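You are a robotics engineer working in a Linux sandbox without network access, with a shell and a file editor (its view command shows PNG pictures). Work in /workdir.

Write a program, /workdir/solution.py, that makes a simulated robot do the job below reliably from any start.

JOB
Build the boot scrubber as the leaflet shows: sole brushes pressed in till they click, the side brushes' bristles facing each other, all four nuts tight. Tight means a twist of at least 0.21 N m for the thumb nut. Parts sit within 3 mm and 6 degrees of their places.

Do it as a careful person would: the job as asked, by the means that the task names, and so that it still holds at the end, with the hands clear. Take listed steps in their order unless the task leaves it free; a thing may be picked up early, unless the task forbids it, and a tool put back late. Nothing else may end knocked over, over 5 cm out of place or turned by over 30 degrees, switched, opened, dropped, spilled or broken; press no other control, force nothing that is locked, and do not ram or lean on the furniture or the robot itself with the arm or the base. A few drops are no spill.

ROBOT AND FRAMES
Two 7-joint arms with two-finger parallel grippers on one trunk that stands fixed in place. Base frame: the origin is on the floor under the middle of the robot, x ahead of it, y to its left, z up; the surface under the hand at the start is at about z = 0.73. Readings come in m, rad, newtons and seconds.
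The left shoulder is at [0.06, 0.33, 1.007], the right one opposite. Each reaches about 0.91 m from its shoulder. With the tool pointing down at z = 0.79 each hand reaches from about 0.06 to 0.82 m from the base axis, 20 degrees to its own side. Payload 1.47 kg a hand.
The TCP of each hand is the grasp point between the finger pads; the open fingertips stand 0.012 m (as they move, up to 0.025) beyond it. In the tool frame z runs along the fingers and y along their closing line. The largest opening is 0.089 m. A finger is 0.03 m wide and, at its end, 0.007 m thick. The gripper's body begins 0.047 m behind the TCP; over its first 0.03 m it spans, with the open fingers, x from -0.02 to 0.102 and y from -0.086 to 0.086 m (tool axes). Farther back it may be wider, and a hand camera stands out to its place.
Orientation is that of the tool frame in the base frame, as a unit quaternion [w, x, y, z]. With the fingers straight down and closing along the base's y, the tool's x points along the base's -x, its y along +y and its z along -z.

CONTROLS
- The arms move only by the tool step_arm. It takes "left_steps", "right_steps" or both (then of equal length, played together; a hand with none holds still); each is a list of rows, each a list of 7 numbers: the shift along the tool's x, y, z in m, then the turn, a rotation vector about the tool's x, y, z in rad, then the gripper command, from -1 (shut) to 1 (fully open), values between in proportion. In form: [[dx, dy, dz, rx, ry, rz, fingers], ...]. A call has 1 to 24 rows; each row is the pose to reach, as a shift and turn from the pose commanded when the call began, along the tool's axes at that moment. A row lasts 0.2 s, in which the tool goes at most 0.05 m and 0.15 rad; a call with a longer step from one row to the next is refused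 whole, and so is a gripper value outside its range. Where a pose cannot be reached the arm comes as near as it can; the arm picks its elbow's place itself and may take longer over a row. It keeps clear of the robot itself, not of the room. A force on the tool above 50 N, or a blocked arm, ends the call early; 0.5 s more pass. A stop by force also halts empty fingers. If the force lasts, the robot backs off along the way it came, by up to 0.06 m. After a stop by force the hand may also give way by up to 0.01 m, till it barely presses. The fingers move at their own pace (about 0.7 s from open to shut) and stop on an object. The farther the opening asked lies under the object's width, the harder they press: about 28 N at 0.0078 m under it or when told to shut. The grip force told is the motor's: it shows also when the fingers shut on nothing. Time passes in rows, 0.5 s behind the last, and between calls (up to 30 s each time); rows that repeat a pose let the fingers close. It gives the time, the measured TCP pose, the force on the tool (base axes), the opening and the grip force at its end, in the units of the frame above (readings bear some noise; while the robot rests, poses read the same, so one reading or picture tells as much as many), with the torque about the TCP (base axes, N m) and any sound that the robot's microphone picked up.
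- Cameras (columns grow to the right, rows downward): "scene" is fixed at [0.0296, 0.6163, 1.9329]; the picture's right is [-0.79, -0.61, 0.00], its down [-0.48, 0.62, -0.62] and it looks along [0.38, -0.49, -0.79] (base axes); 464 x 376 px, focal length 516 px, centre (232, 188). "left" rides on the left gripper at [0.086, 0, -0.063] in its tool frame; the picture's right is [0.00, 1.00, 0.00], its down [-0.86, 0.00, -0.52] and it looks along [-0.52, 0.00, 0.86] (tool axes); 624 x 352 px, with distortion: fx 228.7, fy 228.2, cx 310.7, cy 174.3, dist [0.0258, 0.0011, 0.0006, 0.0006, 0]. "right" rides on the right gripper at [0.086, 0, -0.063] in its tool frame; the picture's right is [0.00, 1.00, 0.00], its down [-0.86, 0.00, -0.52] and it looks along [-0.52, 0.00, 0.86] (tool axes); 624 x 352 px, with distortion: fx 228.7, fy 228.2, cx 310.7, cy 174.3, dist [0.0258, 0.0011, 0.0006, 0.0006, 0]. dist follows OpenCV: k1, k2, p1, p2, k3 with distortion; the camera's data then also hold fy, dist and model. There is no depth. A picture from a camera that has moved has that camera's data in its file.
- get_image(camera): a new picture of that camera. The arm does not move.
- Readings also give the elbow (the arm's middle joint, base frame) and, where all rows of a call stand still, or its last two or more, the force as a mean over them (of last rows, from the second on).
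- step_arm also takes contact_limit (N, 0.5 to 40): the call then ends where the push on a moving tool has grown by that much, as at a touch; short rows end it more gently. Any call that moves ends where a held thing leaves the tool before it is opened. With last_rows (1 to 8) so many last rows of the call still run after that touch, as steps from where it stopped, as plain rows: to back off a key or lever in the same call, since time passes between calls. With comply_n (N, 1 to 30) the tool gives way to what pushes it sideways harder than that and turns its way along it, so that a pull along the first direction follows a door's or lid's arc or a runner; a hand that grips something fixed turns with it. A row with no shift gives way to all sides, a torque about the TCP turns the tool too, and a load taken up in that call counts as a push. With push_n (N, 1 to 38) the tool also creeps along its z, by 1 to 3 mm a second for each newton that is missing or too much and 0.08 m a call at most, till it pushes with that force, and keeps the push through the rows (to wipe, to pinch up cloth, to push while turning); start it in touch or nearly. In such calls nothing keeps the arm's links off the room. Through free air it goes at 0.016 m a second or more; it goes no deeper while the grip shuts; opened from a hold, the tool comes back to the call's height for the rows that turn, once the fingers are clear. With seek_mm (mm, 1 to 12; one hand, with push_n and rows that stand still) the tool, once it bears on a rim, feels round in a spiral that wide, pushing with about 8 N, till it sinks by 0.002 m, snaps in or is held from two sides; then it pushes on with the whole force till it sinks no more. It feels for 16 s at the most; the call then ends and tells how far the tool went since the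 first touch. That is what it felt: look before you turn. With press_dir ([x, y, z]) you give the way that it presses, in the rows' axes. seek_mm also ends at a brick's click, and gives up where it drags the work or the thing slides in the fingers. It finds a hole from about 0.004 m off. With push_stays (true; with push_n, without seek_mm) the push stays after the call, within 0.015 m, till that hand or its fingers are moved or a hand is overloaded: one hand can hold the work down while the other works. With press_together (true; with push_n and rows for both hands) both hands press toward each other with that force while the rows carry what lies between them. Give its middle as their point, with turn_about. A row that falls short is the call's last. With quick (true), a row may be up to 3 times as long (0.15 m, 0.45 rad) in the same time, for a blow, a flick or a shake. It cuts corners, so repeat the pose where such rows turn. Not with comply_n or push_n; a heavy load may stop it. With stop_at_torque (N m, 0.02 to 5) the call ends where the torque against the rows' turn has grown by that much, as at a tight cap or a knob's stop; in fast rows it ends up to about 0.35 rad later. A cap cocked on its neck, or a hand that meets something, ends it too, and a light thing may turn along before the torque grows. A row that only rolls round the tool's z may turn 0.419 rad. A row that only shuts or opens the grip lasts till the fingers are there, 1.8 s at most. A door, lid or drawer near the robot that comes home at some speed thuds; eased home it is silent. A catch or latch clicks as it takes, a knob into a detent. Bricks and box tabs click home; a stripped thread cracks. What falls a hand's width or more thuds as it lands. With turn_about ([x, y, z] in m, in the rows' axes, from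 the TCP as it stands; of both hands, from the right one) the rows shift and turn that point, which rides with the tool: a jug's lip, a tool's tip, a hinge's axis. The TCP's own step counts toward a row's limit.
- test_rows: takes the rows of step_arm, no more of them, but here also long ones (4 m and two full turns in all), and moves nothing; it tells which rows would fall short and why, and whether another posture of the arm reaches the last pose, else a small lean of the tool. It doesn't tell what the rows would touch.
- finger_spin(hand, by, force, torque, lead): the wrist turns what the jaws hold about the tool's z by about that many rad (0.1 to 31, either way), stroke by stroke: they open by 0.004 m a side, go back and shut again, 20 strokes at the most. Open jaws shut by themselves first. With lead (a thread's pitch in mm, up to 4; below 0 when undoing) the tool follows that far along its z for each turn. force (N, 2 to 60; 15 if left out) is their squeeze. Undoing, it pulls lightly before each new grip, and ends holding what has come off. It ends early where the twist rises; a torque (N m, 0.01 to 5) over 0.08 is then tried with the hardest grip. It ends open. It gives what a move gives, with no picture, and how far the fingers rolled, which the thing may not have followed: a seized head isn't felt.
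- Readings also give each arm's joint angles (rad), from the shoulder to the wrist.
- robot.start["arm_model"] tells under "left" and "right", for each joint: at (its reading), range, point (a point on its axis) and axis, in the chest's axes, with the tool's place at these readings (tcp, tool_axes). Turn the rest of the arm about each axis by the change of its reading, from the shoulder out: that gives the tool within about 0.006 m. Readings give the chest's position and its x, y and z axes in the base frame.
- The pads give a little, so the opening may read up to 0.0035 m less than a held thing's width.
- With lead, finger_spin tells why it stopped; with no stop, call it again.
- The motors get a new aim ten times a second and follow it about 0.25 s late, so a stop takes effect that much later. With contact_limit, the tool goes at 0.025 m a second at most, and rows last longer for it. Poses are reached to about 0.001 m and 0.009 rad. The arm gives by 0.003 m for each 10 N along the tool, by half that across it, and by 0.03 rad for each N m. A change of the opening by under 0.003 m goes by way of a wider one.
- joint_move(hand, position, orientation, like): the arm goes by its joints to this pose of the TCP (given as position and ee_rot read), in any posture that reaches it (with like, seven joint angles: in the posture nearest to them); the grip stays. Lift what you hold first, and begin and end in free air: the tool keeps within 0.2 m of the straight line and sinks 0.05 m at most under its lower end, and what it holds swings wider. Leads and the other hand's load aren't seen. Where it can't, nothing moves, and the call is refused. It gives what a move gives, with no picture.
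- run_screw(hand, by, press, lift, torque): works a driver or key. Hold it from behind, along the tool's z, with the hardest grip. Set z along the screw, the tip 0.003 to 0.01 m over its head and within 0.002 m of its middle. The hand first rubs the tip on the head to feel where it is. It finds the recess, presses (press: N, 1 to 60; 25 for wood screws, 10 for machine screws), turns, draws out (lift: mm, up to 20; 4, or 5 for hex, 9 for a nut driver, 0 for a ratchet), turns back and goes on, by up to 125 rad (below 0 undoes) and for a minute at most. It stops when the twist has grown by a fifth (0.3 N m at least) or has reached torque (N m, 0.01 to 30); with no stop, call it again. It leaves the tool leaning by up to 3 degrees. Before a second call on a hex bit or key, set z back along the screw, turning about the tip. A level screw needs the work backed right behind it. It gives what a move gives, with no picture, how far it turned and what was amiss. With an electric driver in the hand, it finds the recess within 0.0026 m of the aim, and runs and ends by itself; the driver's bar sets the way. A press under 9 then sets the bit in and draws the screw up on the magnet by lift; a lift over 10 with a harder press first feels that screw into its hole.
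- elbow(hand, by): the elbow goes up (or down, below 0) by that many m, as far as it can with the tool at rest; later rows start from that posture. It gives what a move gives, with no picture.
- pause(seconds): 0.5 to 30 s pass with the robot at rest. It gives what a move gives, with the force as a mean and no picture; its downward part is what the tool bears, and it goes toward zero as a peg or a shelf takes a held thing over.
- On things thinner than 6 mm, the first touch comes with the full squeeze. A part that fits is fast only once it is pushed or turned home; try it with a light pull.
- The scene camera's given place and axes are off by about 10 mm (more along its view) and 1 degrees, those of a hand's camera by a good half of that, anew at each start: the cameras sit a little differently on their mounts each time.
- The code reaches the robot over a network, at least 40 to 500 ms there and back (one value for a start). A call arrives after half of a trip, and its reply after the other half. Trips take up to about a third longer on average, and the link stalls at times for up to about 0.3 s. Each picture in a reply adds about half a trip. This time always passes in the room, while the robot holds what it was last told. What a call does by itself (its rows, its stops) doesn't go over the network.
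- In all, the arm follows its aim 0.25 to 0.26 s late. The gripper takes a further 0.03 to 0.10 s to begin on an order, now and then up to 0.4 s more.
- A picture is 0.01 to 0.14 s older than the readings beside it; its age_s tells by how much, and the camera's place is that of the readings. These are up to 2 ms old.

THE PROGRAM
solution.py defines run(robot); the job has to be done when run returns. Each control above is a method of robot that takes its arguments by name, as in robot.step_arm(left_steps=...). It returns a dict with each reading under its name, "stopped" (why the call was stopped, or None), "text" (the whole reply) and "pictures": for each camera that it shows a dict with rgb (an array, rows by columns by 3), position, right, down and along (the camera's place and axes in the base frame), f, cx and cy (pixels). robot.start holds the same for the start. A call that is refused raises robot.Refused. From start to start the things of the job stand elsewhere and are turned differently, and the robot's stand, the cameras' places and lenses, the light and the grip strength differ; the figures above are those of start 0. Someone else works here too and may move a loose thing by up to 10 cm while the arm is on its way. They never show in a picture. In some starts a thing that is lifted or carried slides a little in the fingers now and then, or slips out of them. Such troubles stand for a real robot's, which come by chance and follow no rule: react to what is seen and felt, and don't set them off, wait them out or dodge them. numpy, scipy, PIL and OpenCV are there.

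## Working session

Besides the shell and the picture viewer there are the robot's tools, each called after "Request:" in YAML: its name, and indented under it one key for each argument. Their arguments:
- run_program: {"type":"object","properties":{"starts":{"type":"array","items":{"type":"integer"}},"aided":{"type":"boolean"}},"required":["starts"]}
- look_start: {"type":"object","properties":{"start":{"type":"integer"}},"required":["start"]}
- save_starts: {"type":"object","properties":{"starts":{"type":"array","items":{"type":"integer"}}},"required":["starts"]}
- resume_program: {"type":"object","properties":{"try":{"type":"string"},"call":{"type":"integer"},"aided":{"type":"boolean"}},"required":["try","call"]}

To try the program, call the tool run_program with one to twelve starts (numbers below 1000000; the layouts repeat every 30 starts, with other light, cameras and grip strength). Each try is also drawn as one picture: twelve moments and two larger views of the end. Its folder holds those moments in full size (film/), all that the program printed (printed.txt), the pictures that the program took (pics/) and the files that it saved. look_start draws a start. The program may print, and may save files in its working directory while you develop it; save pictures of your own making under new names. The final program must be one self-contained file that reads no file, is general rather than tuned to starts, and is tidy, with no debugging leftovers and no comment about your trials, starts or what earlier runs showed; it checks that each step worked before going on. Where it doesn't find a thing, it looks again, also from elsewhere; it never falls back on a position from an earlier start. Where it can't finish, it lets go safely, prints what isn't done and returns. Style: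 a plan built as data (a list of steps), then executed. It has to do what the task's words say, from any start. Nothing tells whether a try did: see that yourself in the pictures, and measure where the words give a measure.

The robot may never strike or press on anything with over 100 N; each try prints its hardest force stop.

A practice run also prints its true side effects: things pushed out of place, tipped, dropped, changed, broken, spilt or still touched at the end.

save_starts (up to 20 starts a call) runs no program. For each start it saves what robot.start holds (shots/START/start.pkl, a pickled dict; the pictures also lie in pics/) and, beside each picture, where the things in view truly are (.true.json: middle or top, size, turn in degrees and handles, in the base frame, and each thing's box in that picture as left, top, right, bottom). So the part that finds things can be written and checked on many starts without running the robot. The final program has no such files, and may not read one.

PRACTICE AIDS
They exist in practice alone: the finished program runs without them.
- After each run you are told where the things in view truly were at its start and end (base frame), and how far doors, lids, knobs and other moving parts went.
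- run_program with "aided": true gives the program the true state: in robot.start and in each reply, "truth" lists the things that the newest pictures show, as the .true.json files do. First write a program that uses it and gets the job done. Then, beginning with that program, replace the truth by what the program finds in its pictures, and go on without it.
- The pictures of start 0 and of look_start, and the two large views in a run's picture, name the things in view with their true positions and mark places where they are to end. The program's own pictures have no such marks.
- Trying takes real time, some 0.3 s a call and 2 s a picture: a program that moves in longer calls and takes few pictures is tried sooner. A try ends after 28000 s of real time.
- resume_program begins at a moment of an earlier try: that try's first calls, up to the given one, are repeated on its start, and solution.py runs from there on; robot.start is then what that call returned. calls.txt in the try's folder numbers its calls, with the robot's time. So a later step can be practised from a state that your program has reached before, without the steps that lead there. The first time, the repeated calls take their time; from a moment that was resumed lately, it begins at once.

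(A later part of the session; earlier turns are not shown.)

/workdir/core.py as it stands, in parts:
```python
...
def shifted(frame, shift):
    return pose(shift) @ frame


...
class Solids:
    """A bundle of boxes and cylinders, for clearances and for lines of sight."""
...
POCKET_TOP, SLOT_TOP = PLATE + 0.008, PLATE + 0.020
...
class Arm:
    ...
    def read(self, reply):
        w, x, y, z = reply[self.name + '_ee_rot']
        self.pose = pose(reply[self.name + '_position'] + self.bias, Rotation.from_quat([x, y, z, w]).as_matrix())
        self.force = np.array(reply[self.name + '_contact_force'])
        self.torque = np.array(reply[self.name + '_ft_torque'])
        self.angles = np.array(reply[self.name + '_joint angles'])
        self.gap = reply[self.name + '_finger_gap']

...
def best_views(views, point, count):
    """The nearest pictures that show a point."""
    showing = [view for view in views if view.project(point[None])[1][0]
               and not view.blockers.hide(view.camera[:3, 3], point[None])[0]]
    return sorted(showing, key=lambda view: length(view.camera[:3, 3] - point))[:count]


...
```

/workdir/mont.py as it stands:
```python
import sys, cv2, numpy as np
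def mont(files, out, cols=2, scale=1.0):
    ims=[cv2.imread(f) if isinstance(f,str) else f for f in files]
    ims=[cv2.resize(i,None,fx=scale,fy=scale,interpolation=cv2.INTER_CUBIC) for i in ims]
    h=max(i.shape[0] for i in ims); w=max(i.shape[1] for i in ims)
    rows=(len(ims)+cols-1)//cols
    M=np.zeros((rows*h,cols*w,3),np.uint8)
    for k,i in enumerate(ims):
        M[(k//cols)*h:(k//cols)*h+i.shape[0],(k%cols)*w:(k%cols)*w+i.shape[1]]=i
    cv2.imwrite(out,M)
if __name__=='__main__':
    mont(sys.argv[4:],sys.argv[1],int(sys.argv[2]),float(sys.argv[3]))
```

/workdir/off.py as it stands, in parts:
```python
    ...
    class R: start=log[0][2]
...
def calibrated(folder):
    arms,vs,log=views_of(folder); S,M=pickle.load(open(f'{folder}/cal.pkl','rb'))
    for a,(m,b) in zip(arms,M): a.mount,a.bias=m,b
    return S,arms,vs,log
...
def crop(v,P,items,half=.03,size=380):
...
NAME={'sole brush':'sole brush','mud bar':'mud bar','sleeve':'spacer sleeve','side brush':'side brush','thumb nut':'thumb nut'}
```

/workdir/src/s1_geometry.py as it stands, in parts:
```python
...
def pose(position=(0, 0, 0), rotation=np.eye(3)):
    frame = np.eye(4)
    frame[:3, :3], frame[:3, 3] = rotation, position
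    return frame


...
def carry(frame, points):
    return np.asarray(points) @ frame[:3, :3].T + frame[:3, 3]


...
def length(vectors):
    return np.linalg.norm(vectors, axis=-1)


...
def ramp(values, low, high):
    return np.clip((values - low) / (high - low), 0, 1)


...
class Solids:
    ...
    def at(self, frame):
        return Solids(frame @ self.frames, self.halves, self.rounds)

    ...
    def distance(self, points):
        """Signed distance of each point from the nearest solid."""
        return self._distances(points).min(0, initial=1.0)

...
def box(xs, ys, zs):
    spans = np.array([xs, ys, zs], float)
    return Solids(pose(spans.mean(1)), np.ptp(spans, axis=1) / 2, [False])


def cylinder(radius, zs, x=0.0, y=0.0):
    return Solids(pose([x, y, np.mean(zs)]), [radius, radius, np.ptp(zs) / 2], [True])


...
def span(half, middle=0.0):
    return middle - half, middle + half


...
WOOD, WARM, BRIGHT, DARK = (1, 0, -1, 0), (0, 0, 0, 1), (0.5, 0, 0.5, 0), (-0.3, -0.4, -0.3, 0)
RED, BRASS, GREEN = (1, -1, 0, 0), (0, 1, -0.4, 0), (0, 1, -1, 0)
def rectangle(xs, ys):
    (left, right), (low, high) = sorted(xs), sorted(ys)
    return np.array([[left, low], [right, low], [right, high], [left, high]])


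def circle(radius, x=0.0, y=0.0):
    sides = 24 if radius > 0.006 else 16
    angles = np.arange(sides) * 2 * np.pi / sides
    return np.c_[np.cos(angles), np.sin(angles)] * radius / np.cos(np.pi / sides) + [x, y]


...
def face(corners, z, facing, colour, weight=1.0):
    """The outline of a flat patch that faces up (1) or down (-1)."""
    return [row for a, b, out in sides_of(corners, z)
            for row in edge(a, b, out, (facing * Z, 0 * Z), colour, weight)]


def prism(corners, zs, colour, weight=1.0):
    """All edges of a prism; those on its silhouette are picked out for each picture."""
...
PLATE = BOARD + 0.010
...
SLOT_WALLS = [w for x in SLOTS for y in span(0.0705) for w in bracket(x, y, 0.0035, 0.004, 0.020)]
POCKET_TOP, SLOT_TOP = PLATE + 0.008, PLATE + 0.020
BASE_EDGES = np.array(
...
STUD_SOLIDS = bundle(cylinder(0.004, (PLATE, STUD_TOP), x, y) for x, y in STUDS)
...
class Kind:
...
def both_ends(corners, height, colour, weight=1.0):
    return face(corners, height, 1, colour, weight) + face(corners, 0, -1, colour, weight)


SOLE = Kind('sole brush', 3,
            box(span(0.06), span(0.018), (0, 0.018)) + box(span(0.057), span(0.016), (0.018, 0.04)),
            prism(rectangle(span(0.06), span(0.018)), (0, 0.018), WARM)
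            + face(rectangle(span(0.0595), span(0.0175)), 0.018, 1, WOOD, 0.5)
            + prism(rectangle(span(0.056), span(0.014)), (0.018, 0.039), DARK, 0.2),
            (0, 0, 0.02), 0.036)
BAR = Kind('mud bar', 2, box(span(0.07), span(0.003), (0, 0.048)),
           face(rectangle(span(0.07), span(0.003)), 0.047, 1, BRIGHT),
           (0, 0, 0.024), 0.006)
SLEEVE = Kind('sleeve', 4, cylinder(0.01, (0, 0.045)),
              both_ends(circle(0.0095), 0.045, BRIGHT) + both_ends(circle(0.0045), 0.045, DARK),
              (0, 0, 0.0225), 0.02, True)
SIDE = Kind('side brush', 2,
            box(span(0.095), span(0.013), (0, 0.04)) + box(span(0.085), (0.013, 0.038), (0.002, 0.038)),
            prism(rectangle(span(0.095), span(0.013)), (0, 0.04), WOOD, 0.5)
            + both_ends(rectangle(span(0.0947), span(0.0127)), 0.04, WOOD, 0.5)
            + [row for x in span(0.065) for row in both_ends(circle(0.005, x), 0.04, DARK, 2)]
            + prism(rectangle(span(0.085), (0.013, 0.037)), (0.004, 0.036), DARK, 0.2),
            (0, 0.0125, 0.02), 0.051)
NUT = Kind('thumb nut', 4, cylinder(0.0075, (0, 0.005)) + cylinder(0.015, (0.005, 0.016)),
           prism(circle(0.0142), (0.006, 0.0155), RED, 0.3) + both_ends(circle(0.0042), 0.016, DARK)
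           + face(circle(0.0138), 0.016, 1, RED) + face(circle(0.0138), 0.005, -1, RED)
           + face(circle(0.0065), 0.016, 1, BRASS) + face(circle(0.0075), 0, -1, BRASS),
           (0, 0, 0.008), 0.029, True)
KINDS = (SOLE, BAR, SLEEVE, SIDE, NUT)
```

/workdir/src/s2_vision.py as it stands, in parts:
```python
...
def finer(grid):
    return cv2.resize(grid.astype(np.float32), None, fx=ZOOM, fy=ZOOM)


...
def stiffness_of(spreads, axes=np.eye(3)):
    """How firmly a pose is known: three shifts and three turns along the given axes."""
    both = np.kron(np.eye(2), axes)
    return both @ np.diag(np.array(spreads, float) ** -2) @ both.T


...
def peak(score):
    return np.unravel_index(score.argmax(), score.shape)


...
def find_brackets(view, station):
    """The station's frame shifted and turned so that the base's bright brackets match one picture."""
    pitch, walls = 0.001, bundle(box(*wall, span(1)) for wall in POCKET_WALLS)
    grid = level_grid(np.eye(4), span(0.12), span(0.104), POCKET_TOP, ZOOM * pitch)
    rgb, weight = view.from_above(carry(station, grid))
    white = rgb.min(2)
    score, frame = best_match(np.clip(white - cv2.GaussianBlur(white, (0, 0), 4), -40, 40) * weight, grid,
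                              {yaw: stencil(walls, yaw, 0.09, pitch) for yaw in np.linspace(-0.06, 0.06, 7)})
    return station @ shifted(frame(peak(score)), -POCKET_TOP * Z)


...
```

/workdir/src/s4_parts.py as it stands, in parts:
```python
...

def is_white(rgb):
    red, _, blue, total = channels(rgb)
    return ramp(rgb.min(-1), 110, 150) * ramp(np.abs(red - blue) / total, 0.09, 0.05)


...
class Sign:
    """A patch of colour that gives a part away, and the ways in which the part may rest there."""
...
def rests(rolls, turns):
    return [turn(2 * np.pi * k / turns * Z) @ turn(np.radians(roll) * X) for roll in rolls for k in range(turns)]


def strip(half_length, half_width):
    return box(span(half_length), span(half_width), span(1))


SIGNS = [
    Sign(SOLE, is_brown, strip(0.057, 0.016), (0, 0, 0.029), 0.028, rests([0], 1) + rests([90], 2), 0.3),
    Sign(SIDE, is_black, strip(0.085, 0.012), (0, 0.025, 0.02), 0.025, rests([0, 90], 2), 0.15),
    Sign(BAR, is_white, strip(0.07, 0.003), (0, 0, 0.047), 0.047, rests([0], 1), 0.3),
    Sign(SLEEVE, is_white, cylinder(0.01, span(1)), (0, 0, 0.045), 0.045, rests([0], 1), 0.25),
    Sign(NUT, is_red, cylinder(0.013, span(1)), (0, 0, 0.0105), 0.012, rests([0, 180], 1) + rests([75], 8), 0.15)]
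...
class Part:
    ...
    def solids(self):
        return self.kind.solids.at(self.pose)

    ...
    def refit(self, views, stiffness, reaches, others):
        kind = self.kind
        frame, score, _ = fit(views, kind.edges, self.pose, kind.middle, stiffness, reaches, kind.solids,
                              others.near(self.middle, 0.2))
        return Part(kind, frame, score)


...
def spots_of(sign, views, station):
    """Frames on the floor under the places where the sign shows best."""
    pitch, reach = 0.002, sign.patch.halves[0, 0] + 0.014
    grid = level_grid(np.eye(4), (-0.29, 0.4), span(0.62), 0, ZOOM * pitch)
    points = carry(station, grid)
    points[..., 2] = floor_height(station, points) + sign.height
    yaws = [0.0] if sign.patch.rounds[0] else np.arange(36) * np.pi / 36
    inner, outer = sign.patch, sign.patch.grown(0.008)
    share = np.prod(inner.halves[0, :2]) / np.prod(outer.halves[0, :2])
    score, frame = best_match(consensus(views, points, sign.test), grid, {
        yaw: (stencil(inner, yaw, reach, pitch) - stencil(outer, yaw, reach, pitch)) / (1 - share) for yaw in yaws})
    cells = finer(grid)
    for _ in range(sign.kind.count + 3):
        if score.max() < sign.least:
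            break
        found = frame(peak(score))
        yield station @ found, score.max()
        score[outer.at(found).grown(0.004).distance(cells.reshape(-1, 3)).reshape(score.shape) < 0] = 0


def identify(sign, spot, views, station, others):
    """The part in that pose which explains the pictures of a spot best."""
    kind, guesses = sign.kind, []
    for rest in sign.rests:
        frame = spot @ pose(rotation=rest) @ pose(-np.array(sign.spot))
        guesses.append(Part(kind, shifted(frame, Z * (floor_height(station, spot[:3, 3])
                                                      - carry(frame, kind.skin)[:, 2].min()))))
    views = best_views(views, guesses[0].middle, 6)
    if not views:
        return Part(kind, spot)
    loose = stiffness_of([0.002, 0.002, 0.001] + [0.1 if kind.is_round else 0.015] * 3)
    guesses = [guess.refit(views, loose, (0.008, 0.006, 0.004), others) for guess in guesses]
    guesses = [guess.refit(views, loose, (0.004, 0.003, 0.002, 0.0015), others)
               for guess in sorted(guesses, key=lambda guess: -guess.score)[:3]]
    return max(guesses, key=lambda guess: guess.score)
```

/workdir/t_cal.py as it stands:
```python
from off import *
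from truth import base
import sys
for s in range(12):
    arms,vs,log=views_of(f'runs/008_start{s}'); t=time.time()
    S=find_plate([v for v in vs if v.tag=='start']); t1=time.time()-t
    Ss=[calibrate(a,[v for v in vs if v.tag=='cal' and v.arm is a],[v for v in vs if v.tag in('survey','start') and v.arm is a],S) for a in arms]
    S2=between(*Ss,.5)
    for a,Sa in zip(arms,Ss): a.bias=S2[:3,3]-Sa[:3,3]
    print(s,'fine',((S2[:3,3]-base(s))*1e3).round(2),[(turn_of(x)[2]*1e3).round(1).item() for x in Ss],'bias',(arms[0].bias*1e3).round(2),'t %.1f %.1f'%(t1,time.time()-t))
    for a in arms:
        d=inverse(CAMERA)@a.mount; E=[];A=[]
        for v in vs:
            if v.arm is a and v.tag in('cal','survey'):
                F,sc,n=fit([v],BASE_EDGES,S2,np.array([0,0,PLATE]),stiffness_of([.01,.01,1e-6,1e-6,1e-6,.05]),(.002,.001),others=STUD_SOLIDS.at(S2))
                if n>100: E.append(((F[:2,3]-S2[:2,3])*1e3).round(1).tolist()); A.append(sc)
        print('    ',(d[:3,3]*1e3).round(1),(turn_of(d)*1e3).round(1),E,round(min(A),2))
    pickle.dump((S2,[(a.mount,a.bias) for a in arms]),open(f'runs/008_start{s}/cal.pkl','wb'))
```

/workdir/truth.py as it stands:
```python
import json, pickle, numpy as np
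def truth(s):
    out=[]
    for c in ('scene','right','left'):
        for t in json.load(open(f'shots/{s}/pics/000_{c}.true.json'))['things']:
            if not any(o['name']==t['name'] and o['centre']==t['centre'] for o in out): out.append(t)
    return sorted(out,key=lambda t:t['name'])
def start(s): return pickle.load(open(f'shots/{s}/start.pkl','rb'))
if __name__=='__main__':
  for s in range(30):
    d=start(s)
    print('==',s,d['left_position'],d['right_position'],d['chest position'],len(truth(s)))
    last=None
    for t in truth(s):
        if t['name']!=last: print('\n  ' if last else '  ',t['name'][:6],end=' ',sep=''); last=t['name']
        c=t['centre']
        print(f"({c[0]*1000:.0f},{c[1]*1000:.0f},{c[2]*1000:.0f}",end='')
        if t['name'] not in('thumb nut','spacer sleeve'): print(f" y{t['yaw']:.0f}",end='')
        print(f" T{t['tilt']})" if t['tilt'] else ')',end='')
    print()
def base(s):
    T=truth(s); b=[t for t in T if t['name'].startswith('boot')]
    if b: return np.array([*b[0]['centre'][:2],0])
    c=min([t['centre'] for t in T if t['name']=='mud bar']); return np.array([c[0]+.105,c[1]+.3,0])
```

```bash
cd /workdir; python - <<'E'
s=open('src/s1_geometry.py').read()
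i=s.index("SOLE = Kind(");
s=s[:i]+'''SOLE = Kind('sole brush', 3,
            box(span(0.06), span(0.018), (0, 0.018)) + box(span(0.057), span(0.016), (0.018, 0.04)),
            prism(rectangle(span(0.06), span(0.018)), (0.0024, 0.0185), WARM)
            + face(rectangle(span(0.0604), span(0.0185)), 0.0185, 1, WOOD, 0.5)
            + prism(rectangle(span(0.0555), span(0.0137)), (0.018, 0.038), DARK, 0.2),
            (0, 0, 0.02), 0.036)
BAR = Kind('mud bar', 2, box(span(0.07), span(0.003), (0, 0.048)),
           face(rectangle(span(0.0697), span(0.0023)), 0.047, 1, BRIGHT),
           (0, 0, 0.024), 0.006)
SLEEVE = Kind('sleeve', 4, cylinder(0.01, (0, 0.045)),
              both_ends(circle(0.0098), 0.045, BRIGHT) + both_ends(circle(0.0041), 0.045, DARK),
              (0, 0, 0.0225), 0.02, True)
SIDE = Kind('side brush', 2,
            box(span(0.095), span(0.013), (0, 0.04)) + box(span(0.086), (0.013, 0.038), (0.003, 0.037)),
            prism(rectangle(span(0.095), span(0.0132)), (0.0007, 0.04), WOOD, 0.5)
            + both_ends(rectangle(span(0.0952), span(0.0134)), 0.04, WOOD, 0.5)
            + [row for x in span(0.065) for row in both_ends(circle(0.0045, x), 0.04, DARK, 2)]
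            + prism(rectangle(span(0.087), (0.013, 0.038)), (0.005, 0.035), DARK, 0.2),
            (0, 0.0125, 0.02), 0.051)
NUT = Kind('thumb nut', 4, cylinder(0.0075, (0, 0.005)) + cylinder(0.015, (0.005, 0.016)),
           prism(circle(0.0144), (0.006, 0.015), RED, 0.3) + both_ends(circle(0.0038), 0.016, DARK)
           + face(circle(0.0148), 0.015, 1, RED) + face(circle(0.0148), 0.006, -1, RED)
           + face(circle(0.0071), 0.016, 1, BRASS) + face(circle(0.0078), 0, -1, BRASS),
           (0, 0, 0.008), 0.029, True)
KINDS = (SOLE, BAR, SLEEVE, SIDE, NUT)
'''
s=s.replace("POCKET_TOP, SLOT_TOP = PLATE + 0.008, PLATE + 0.020","POCKET_TOP, SLOT_TOP = PLATE + 0.0075, PLATE + 0.0195")
open('src/s1_geometry.py','w').write(s)
s=open('src/s4_parts.py').read()
s=s.replace('''def is_white(rgb):''','''def is_wood(rgb):
    return ramp(rgb[..., 0] - rgb[..., 2], 20, 120)


def is_white(rgb):''')
s=s.replace('''    Sign(BAR,''','''    Sign(SIDE, is_wood, strip(0.095, 0.013), (0, 0, 0.04), 0.04, rests([0], 2), 0.1),
    Sign(BAR,''')
s=s.replace('''    guesses = [guess.refit(views, loose, (0.004, 0.003, 0.002, 0.0015), others)
               for guess in sorted(guesses, key=lambda guess: -guess.score)[:3]]
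    return max(guesses, key=lambda guess: guess.score)
''','''    guesses.sort(key=lambda guess: -guess.score)
    if guesses[0].score < 0.15:
        return guesses[0]
    if not kind.is_round and guesses[0].score < 0.7:
        guesses[1:] = [Part(kind, guesses[0].pose @ pose(shift * X)) for shift in span(0.018)] + guesses[1:]
    return max((guess.refit(views, loose, (0.006, 0.004, 0.003, 0.002, 0.0015), others) for guess in guesses[:3]),
               key=lambda guess: guess.score)


def overlap(first, second):
    return (first.solids.distance(carry(second.pose, second.kind.skin)) < -0.003).any() or length(
        first.middle - second.middle) < 0.012


def find_parts(kind, count, views, station, others):
    """Up to `count` parts of a kind, the best seen first."""
    found = []
    for sign in (sign for sign in SIGNS if sign.kind is kind):
        for spot, _ in spots_of(sign, views, station):
            if sum(part.score > 0.6 for part in found) >= count:
                break
            part = identify(sign, spot, views, station, others)
            rivals = [other for other in found if overlap(other, part)]
            if part.score > max([0.4] + [rival.score for rival in rivals]):
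                found = [other for other in found if other not in rivals] + [part]
    return sorted(found, key=lambda part: -part.score)[:count]
''')
s=s.replace("for _ in range(sign.kind.count + 3):","for _ in range(sign.kind.count + 6):")
open('src/s4_parts.py','w').write(s)
E
cat > t_parts.py <<'E'
from off import *
from truth import truth,base
import sys
for s in map(int,sys.argv[1:]):
    S,arms,vs,log=calibrated(f'runs/008_start{s}'); T=truth(s)
    sv=[v for v in vs if v.tag in('survey','cal')]; t=time.time(); print('== start',s); ims=[]
    for k in KINDS:
        out=[]
        for p in find_parts(k,k.count,sv,S,STUD_SOLIDS.at(S)):
            tt=min((x for x in T if x['name']==NAME[k.name]),key=lambda x:length(p.middle-x['centre'])); e=(p.middle-tt['centre']-S[:3,3]+base(s))*1e3
            out.append('[%.2f '%(p.score)+('e%.1f,%.1f,%.1f T%.0f/%.0f]'%(*e,np.degrees(p.tilt),tt['tilt']) if length(e)<30 else 'FALSE]'))
        print('  ',k.name[:6],' '.join(out),'%.0fs'%(time.time()-t),'MISSING' if len(out)<k.count else '')
E
python t_cal.py | grep fine; python t_parts.py 0 1 2 3 4 5 > /tmp/o1 & python t_parts.py 6 7 8 9 10 11 > /tmp/o2; wait; cat /tmp/o1 /tmp/o2
```

```text
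0 fine [-0.17  0.38  0.  ] [1.7, -0.2] bias [ 0.43  0.23 -0.  ] t 0.7 14.7
1 fine [0.23 0.44 0.  ] [-0.5, -0.1] bias [-0.43 -0.53  0.  ] t 0.7 13.3
2 fine [ 0.94  0.26 -0.  ] [0.2, -0.5] bias [-0.03 -0.8  -0.  ] t 0.6 12.9
3 fine [-0.07  0.61  0.  ] [0.5, -0.6] bias [ 0.44 -0.67 -0.  ] t 0.7 12.4
4 fine [-5.15  0.78  0.  ] [0.3, 0.3] bias [ 5.81 -0.48 -0.  ] t 0.6 12.5
5 fine [-0.1  -0.33 -0.  ] [0.8, 0.1] bias [-0.7   0.35 -0.  ] t 0.8 13.5
6 fine [11.41  0.52  0.  ] [0.5, 0.5] bias [11.09 -0.62 -0.  ] t 0.7 14.4
7 fine [20.24  0.24  0.  ] [-0.2, -3.6] bias [20.57 -0.47 -0.  ] t 0.7 13.2
8 fine [-0.31 -0.32  0.  ] [0.7, 1.2] bias [ 0.15  0.77 -0.  ] t 0.5 10.7
9 fine [31.77 -0.32  0.  ] [1.8, 0.7] bias [-31.76  -0.29  -0.  ] t 0.6 10.9
10 fine [-0.36  0.79 -0.  ] [0.7, 0.4] bias [0.74 0.12 0.  ] t 0.6 13.4
11 fine [ 0.5   0.67 -0.  ] [-0.1, -1.4] bias [-0.12 -0.65  0.  ] t 0.6 13.8
== start 0
   sole b [0.80 e0.0,-0.1,0.5 T1/0] [0.79 e-0.4,0.0,0.1 T0/0] [0.76 e-0.2,0.4,-0.2 T1/0] 9s 
   mud ba [0.92 e-0.4,0.3,-0.3 T1/0] [0.90 e-0.0,0.3,-0.5 T0/0] 15s 
   sleeve [0.93 e-0.3,-0.1,0.1 T0/0] [0.93 e-0.1,0.5,0.3 T1/0] [0.93 e-0.7,-0.5,0.1 T2/0] [0.90 e1.1,0.5,0.5 T4/0] 18s 
   side b [0.91 e-0.1,0.1,-0.0 T0/0] [0.59 e0.2,-0.1,-0.3 T10/14] 54s 
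   thumb  [0.89 e0.1,0.1,0.1 T0/0] [0.89 e-0.0,-0.2,0.1 T3/0] [0.82 e-0.1,-0.0,-0.1 T1/0] [0.79 e0.0,-0.1,0.3 T2/0] 64s 
== start 1
   sole b [0.83 e-0.0,0.3,0.5 T0/0] [0.79 e0.1,0.2,1.4 T1/0] [0.79 e-0.1,0.3,0.3 T0/0] 9s 
   mud ba [0.89 e0.0,-0.1,-0.4 T0/0] [0.89 e-0.3,-0.2,-0.3 T1/0] 15s 
   sleeve [0.94 e0.0,0.8,0.7 T1/0] [0.93 e-0.3,-0.0,0.2 T1/0] [0.91 e-0.5,-0.2,0.5 T2/0] [0.90 e0.6,0.4,-0.1 T1/0] 18s 
   side b [0.86 e-0.3,-0.4,0.2 T0/0] [0.68 e0.5,0.0,-0.8 T5/5] 46s 
   thumb  [0.87 e-0.1,0.0,0.2 T1/0] [0.87 e-0.3,-0.1,0.1 T1/0] [0.80 e-0.0,-0.1,0.1 T1/0] [0.74 e-0.1,-0.2,0.0 T2/0] 56s 
== start 2
   sole b [0.79 e-0.1,0.1,0.1 T1/0] [0.77 e0.1,-0.1,0.4 T1/0] [0.69 e-0.2,-0.0,0.2 T0/0] 10s 
   mud ba [0.93 e-0.2,0.1,0.1 T1/0] [0.92 e-0.1,0.1,-0.1 T0/0] 15s 
   sleeve [0.96 e-0.1,0.4,0.1 T1/0] [0.96 e0.1,0.2,0.1 T1/0] [0.93 e-1.0,0.5,-0.3 T2/0] [0.91 e0.7,0.9,0.3 T3/0] 19s 
   side b [0.92 e-0.2,-0.2,0.2 T0/0] [0.80 e-0.2,-0.3,0.6 T5/4] 35s 
   thumb  [0.89 e-0.1,0.1,0.1 T0/0] [0.87 e-0.2,0.1,0.1 T1/0] [0.85 e0.1,-0.1,0.4 T2/0] [0.75 e0.1,-0.3,0.3 T3/0] 44s 
== start 3
   sole b [0.75 e-0.3,-0.2,-0.1 T1/0] [0.74 e-0.3,0.1,0.1 T1/0] [0.71 e0.2,-0.2,1.1 T3/0] 9s 
   mud ba [0.92 e-0.2,0.1,0.1 T0/0] [0.91 e-0.3,0.1,0.6 T1/0] 12s 
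   sleeve [0.92 e-0.1,0.6,0.3 T1/0] [0.91 e-0.5,0.2,1.0 T1/0] [0.91 e0.0,0.2,0.3 T1/0] [0.89 e0.2,0.4,0.4 T2/0] 14s 
   side b [0.89 e-0.1,0.0,0.4 T0/0] [0.75 e0.4,-0.1,0.0 T7/7] 23s 
   thumb  [0.86 e0.0,-0.1,0.2 T1/0] [0.85 e-0.2,-0.1,0.7 T2/0] [0.79 e0.1,-0.0,1.3 T2/0] [0.58 e-1.8,0.5,0.2 T173/25] 29s 
== start 4
   sole b [0.76 e10.8,-0.3,-0.5 T1/0] [0.72 e10.8,-0.1,0.3 T1/0] [0.70 e10.5,-0.2,0.5 T1/0] 5s 
   mud ba [0.76 e-0.0,0.4,-0.0 T1/0] [0.68 e0.1,0.1,-0.2 T0/0] 9s 
   sleeve [0.79 e10.5,-0.7,0.6 T2/0] [0.76 e10.4,-0.2,0.5 T1/0] [0.75 e10.7,-0.1,0.3 T0/0] [0.65 e11.0,0.5,0.3 T1/0] 11s 
   side b [0.81 e-0.1,0.0,0.2 T0/0] [0.74 e-0.2,0.0,0.2 T0/0] 24s 
   thumb  [0.67 e0.5,-0.0,0.3 T1/0] [0.62 e-0.1,0.1,-0.2 T2/0] [0.51 e11.2,-0.0,-0.2 T2/0] [0.45 e-0.1,-0.1,-0.1 T94/90] 29s 
== start 5
   sole b [0.80 e-0.1,0.0,0.4 T2/0] [0.79 e0.0,-0.0,0.2 T0/0] [0.79 e-0.0,-0.1,-0.0 T0/0] 5s 
   mud ba [0.91 e-0.1,0.0,-0.2 T0/0] [0.91 e-0.3,0.2,0.1 T1/0] 8s 
   sleeve [0.96 e-0.4,0.3,0.7 T1/0] [0.94 e-0.5,-0.0,0.5 T1/0] [0.94 e1.0,0.6,0.2 T3/0] [0.92 e-0.6,0.1,0.6 T2/0] 9s 
   side b [0.88 e-0.4,-0.4,-0.1 T0/0] [0.81 e-0.0,-1.1,-0.1 T4/4] 17s 
   thumb  [0.89 e-0.1,-0.1,0.0 T1/0] [0.89 e-0.0,0.1,0.2 T1/0] [0.85 e-0.0,0.1,0.0 T1/0] [0.78 e-0.1,-0.7,0.4 T19/21] 22s 
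== start 6
   sole b [0.70 e-0.3,0.1,-0.4 T1/0] [0.61 e-0.4,-0.1,0.9 T1/0] 8s MISSING
   mud ba [0.89 e-22.3,-0.3,-0.2 T0/0] [0.71 e-22.1,-0.2,0.0 T0/0] 14s 
   sleeve [0.94 e-0.0,0.0,0.2 T0/0] [0.80 e-0.5,-0.1,0.1 T1/0] [0.72 e0.1,-0.3,0.1 T1/0] [0.51 e0.1,0.2,0.2 T1/0] 18s 
   side b [0.76 e-22.1,-0.6,0.3 T1/0] [0.69 e-22.3,-0.2,0.3 T0/0] 36s 
   thumb  [0.89 e-22.3,-0.3,0.1 T2/0] [0.74 e-22.3,-0.1,0.3 T1/0] [0.67 e-22.4,-0.3,0.2 T4/0] [0.65 e-23.0,-0.2,-0.7 T3/0] 45s 
== start 7
   sole b [0.74 e-0.5,-0.5,1.0 T1/0] [0.65 e0.4,-0.2,0.6 T1/0] [0.52 e-0.1,-0.2,0.3 T1/0] 10s 
   mud ba [0.59 FALSE] [0.57 FALSE] 16s 
   sleeve [0.76 e-0.8,0.0,-0.0 T2/0] [0.67 e0.1,0.1,0.3 T0/0] [0.63 e-1.1,-0.6,0.3 T3/0] 21s MISSING
   side b [0.49 FALSE] [0.43 FALSE] 50s 
   thumb  [0.55 e-0.0,0.0,0.5 T2/0] [0.51 FALSE] [0.44 e-0.1,-0.1,0.1 T2/0] [0.41 FALSE] 68s 
== start 8
   sole b [0.79 e-0.2,0.0,-0.1 T0/0] [0.77 e-0.3,-0.3,-0.1 T0/0] [0.74 e0.1,-0.2,0.1 T1/0] 10s 
   mud ba [0.92 e0.2,0.0,-0.1 T0/0] [0.91 e-0.0,-0.2,0.2 T1/0] 15s 
   sleeve [0.95 e-0.2,0.2,-0.2 T1/0] [0.94 e0.0,0.0,-0.1 T1/0] [0.93 e-0.0,-0.7,0.5 T2/0] [0.92 e-1.0,-0.5,-0.2 T2/0] 18s 
   side b [0.92 e-0.0,-0.2,0.4 T0/0] [0.82 e0.3,-0.4,0.7 T6/7] 32s 
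   thumb  [0.89 e0.5,-0.4,0.8 T2/0] [0.85 e0.1,-0.1,-0.1 T1/0] [0.84 e-0.1,-0.1,-0.4 T0/0] 43s MISSING
== start 9
   sole b [0.82 FALSE] [0.69 FALSE] [0.63 FALSE] 10s 
   mud ba [0.83 e-0.3,-0.2,-0.0 T1/0] [0.71 e0.1,-0.3,-0.3 T0/0] 14s 
   sleeve [0.80 FALSE] 18s MISSING
   side b [0.68 e-0.1,-0.1,1.0 T1/0] [0.65 e-0.3,-0.4,0.2 T1/0] 32s 
   thumb  [0.83 e-0.0,-0.1,0.5 T2/0] [0.70 e-0.1,-0.2,0.3 T0/0] [0.59 e0.1,0.0,0.7 T0/0] [0.57 FALSE] 40s 
== start 10
   sole b [0.83 e-0.7,-0.2,1.0 T1/0] [0.79 e-0.1,-0.1,-0.0 T1/0] [0.69 e0.5,-0.6,0.8 T1/0] 5s 
   mud ba [0.94 e-0.0,0.0,-0.3 T0/0] [0.91 e-0.4,-0.1,-0.1 T1/0] 8s 
   sleeve [0.96 e-0.4,0.1,0.3 T1/0] [0.95 e-0.3,0.3,0.4 T1/0] [0.95 e0.0,0.6,0.2 T1/0] [0.94 e-0.5,0.5,0.5 T2/0] 10s 
   side b [0.93 e-0.2,-0.1,0.0 T0/0] [0.76 e0.1,-0.2,-0.2 T6/6] 20s 
   thumb  [0.84 e0.4,-0.7,0.2 T2/0] [0.82 e-0.2,-0.3,0.1 T5/0] [0.80 e-0.2,-0.1,-0.3 T1/0] [0.71 e-0.0,-0.4,-0.1 T4/0] 24s 
== start 11
   sole b [0.82 e0.2,0.1,0.1 T1/0] [0.81 e0.1,0.2,0.3 T2/0] [0.79 e-0.0,0.2,-0.1 T0/0] 5s 
   mud ba [0.90 e-0.5,0.5,-0.5 T1/0] [0.90 e-0.1,0.1,-0.6 T0/0] 8s 
   sleeve [0.96 e-0.1,0.4,0.4 T1/0] [0.96 e0.1,0.4,0.4 T0/0] [0.95 e0.2,0.2,0.2 T1/0] [0.94 e0.1,0.4,0.4 T1/0] 9s 
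   side b [0.91 e-0.7,-0.2,-0.1 T0/0] [0.75 e0.1,-0.9,-0.9 T5/6] 21s 
   thumb  [0.89 e-0.2,0.2,-0.3 T1/0] [0.88 e-0.1,0.0,-0.1 T1/0] [0.86 e-0.2,0.2,-0.2 T1/0] [0.84 e0.0,-0.5,-0.3 T6/0] 26s 
```

```bash
cd /workdir; python - <<'E'
s=open('src/s2_vision.py').read()
s=s.replace("    return station @ shifted(frame(peak(score)), -POCKET_TOP * Z)","    score[length(finer(grid)[..., :2]) > 0.03] = -np.inf\n    return station @ shifted(frame(peak(score)), -POCKET_TOP * Z)")
open('src/s2_vision.py','w').write(s)
E
python t_cal.py | grep fine
cat > /tmp/a.py <<'E'
import sys; sys.path.insert(0,'/workdir')
from off import *
from truth import truth,base
ims=[]
for s in (3,4,8,5):
    S,arms,vs,log=calibrated(f'runs/008_start{s}'); sv=[v for v in vs if v.tag in('survey','cal')]
    t=[x for x in truth(s) if x['name']=='thumb nut' and x['tilt']][0]; print(t); c=np.array(t['centre'])+S[:3,3]-base(s)
    V=best_views(sv,c,6); R=[]
    for rest in rests([0,180],1)+rests([25,60,90],12):
        p=Part(NUT,pose(c,rest)@pose(-NUT.middle)).refit(V,stiffness_of([.002,.002,.001,.1,.1,.1]),(.003,.002,.0015,.0015),Solids()); R.append(p)
    R.sort(key=lambda p:-p.score); print([(round(p.score,2),p.pose[:3,2].round(2).tolist(),((p.middle-c)*1e3).round(1).tolist()) for p in R[:12:2]], R[0].pose[:3,2])
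    for v in V: ims.append(crop(v,c,[(NUT.edges,R[0].pose,NUT.solids,Solids())],.028,310))
    while len(ims)%6: ims.append(ims[-1]*0)
mont(ims,'v/a.png',6,1)
E
python /tmp/a.py
```

```text
0 fine [-0.17  0.38  0.  ] [1.7, -0.2] bias [ 0.43  0.23 -0.  ] t 0.4 7.2
1 fine [0.23 0.44 0.  ] [-0.5, -0.1] bias [-0.43 -0.53  0.  ] t 0.4 6.4
2 fine [ 0.94  0.26 -0.  ] [0.2, -0.5] bias [-0.03 -0.8  -0.  ] t 0.4 6.4
3 fine [-0.07  0.61  0.  ] [0.5, -0.6] bias [ 0.44 -0.67 -0.  ] t 0.4 6.5
4 fine [0.35 0.77 0.  ] [-0.3, 0.3] bias [ 0.31 -0.47 -0.  ] t 0.4 6.5
5 fine [-0.1  -0.33 -0.  ] [0.8, 0.1] bias [-0.7   0.35 -0.  ] t 0.4 6.6
6 fine [0.33 0.5  0.  ] [0.5, 0.1] bias [ 0.02 -0.64 -0.  ] t 0.4 6.6
7 fine [0.29 0.31 0.  ] [-0.2, -0.8] bias [ 0.62 -0.39 -0.  ] t 0.4 6.5
8 fine [-0.31 -0.32  0.  ] [0.7, 1.2] bias [ 0.15  0.77 -0.  ] t 0.4 6.5
9 fine [ 0.72 -0.36  0.  ] [0.8, 0.7] bias [-0.72 -0.25 -0.  ] t 0.4 6.7
10 fine [-0.36  0.79 -0.  ] [0.7, 0.4] bias [0.74 0.12 0.  ] t 0.4 6.5
11 fine [ 0.5   0.67 -0.  ] [-0.1, -1.4] bias [-0.12 -0.65  0.  ] t 0.4 6.7
{'name': 'thumb nut', 'centre': [0.339, 0.087, 0.74], 'size': [0.03, 0.03, 0.016], 'yaw': -69.0, 'tilt': 25, 'foot_top_z': [0.725, 0.756], 'box': [283, 245, 291, 255]}
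[(0.68, [-0.36, 0.01, 0.93], [0.1, -0.4, 1.0]), (0.68, [-0.37, -0.02, 0.93], [0.3, -0.2, 1.0]), (0.64, [-0.35, -0.09, 0.93], [0.1, 0.3, 0.6]), (0.57, [-0.66, -0.01, 0.75], [1.0, 0.0, 0.0]), (0.47, [0.17, -0.28, 0.94], [-3.0, 1.6, -0.6]), (0.46, [0.05, -0.37, 0.93], [-2.2, 2.1, -0.7])] [-0.3606  0.012   0.9326]
{'name': 'thumb nut', 'centre': [0.232, -0.303, 0.744], 'size': [0.03, 0.03, 0.016], 'yaw': -97.0, 'tilt': 90, 'foot_top_z': [0.724, 0.763], 'box': [318, 207, 330, 215]}
[(0.49, [-1.0, 0.09, -0.04], [-0.4, -0.1, -0.0]), (0.33, [0.31, 0.18, 0.94], [-0.6, -0.5, -0.9]), (0.32, [0.19, 0.4, 0.89], [-0.1, -0.5, -0.6]), (0.32, [0.32, -0.17, 0.93], [-0.3, 0.6, -0.2]), (0.31, [0.86, 0.04, 0.51], [1.2, -0.7, -1.5]), (0.31, [0.07, 0.4, 0.91], [0.4, -0.5, -0.3])] [-0.9954  0.0883 -0.0363]
{'name': 'thumb nut', 'centre': [0.334, -0.525, 0.744], 'size': [0.03, 0.03, 0.016], 'yaw': -98.0, 'tilt': 90, 'foot_top_z': [0.724, 0.763], 'box': [328, 169, 337, 176]}
[(0.37, [-0.99, 0.03, -0.15], [-0.0, -0.7, 0.1]), (0.35, [0.05, 0.43, 0.9], [0.6, -1.1, -0.5]), (0.35, [0.11, 0.41, 0.91], [0.3, -1.1, -0.7]), (0.31, [0.9, -0.0, 0.44], [-0.1, -1.0, -1.3]), (0.29, [0.37, 0.76, 0.53], [2.6, 0.6, 0.5]), (0.29, [-0.03, -0.08, -1.0], [0.7, -0.6, -0.3])] [-0.9882  0.0279 -0.1504]
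{'name': 'thumb nut', 'centre': [0.237, -0.178, 0.74], 'size': [0.03, 0.03, 0.016], 'yaw': 74.0, 'tilt': 21, 'foot_top_z': [0.726, 0.755], 'box': [217, 274, 230, 287]}
[(0.79, [-0.33, 0.0, 0.94], [-0.1, -0.7, 0.4]), (0.78, [-0.33, -0.02, 0.95], [-0.2, -0.6, 0.4]), (0.65, [-0.28, 0.15, 0.95], [-0.1, -1.3, 0.3]), (0.5, [0.26, 0.06, 0.96], [-2.8, -0.8, -0.6]), (0.49, [0.17, 0.15, 0.97], [-2.3, -1.6, -1.5]), (0.48, [0.08, 0.35, 0.93], [-1.7, -2.2, -0.3])] [-0.3295  0.0025  0.9441]
```

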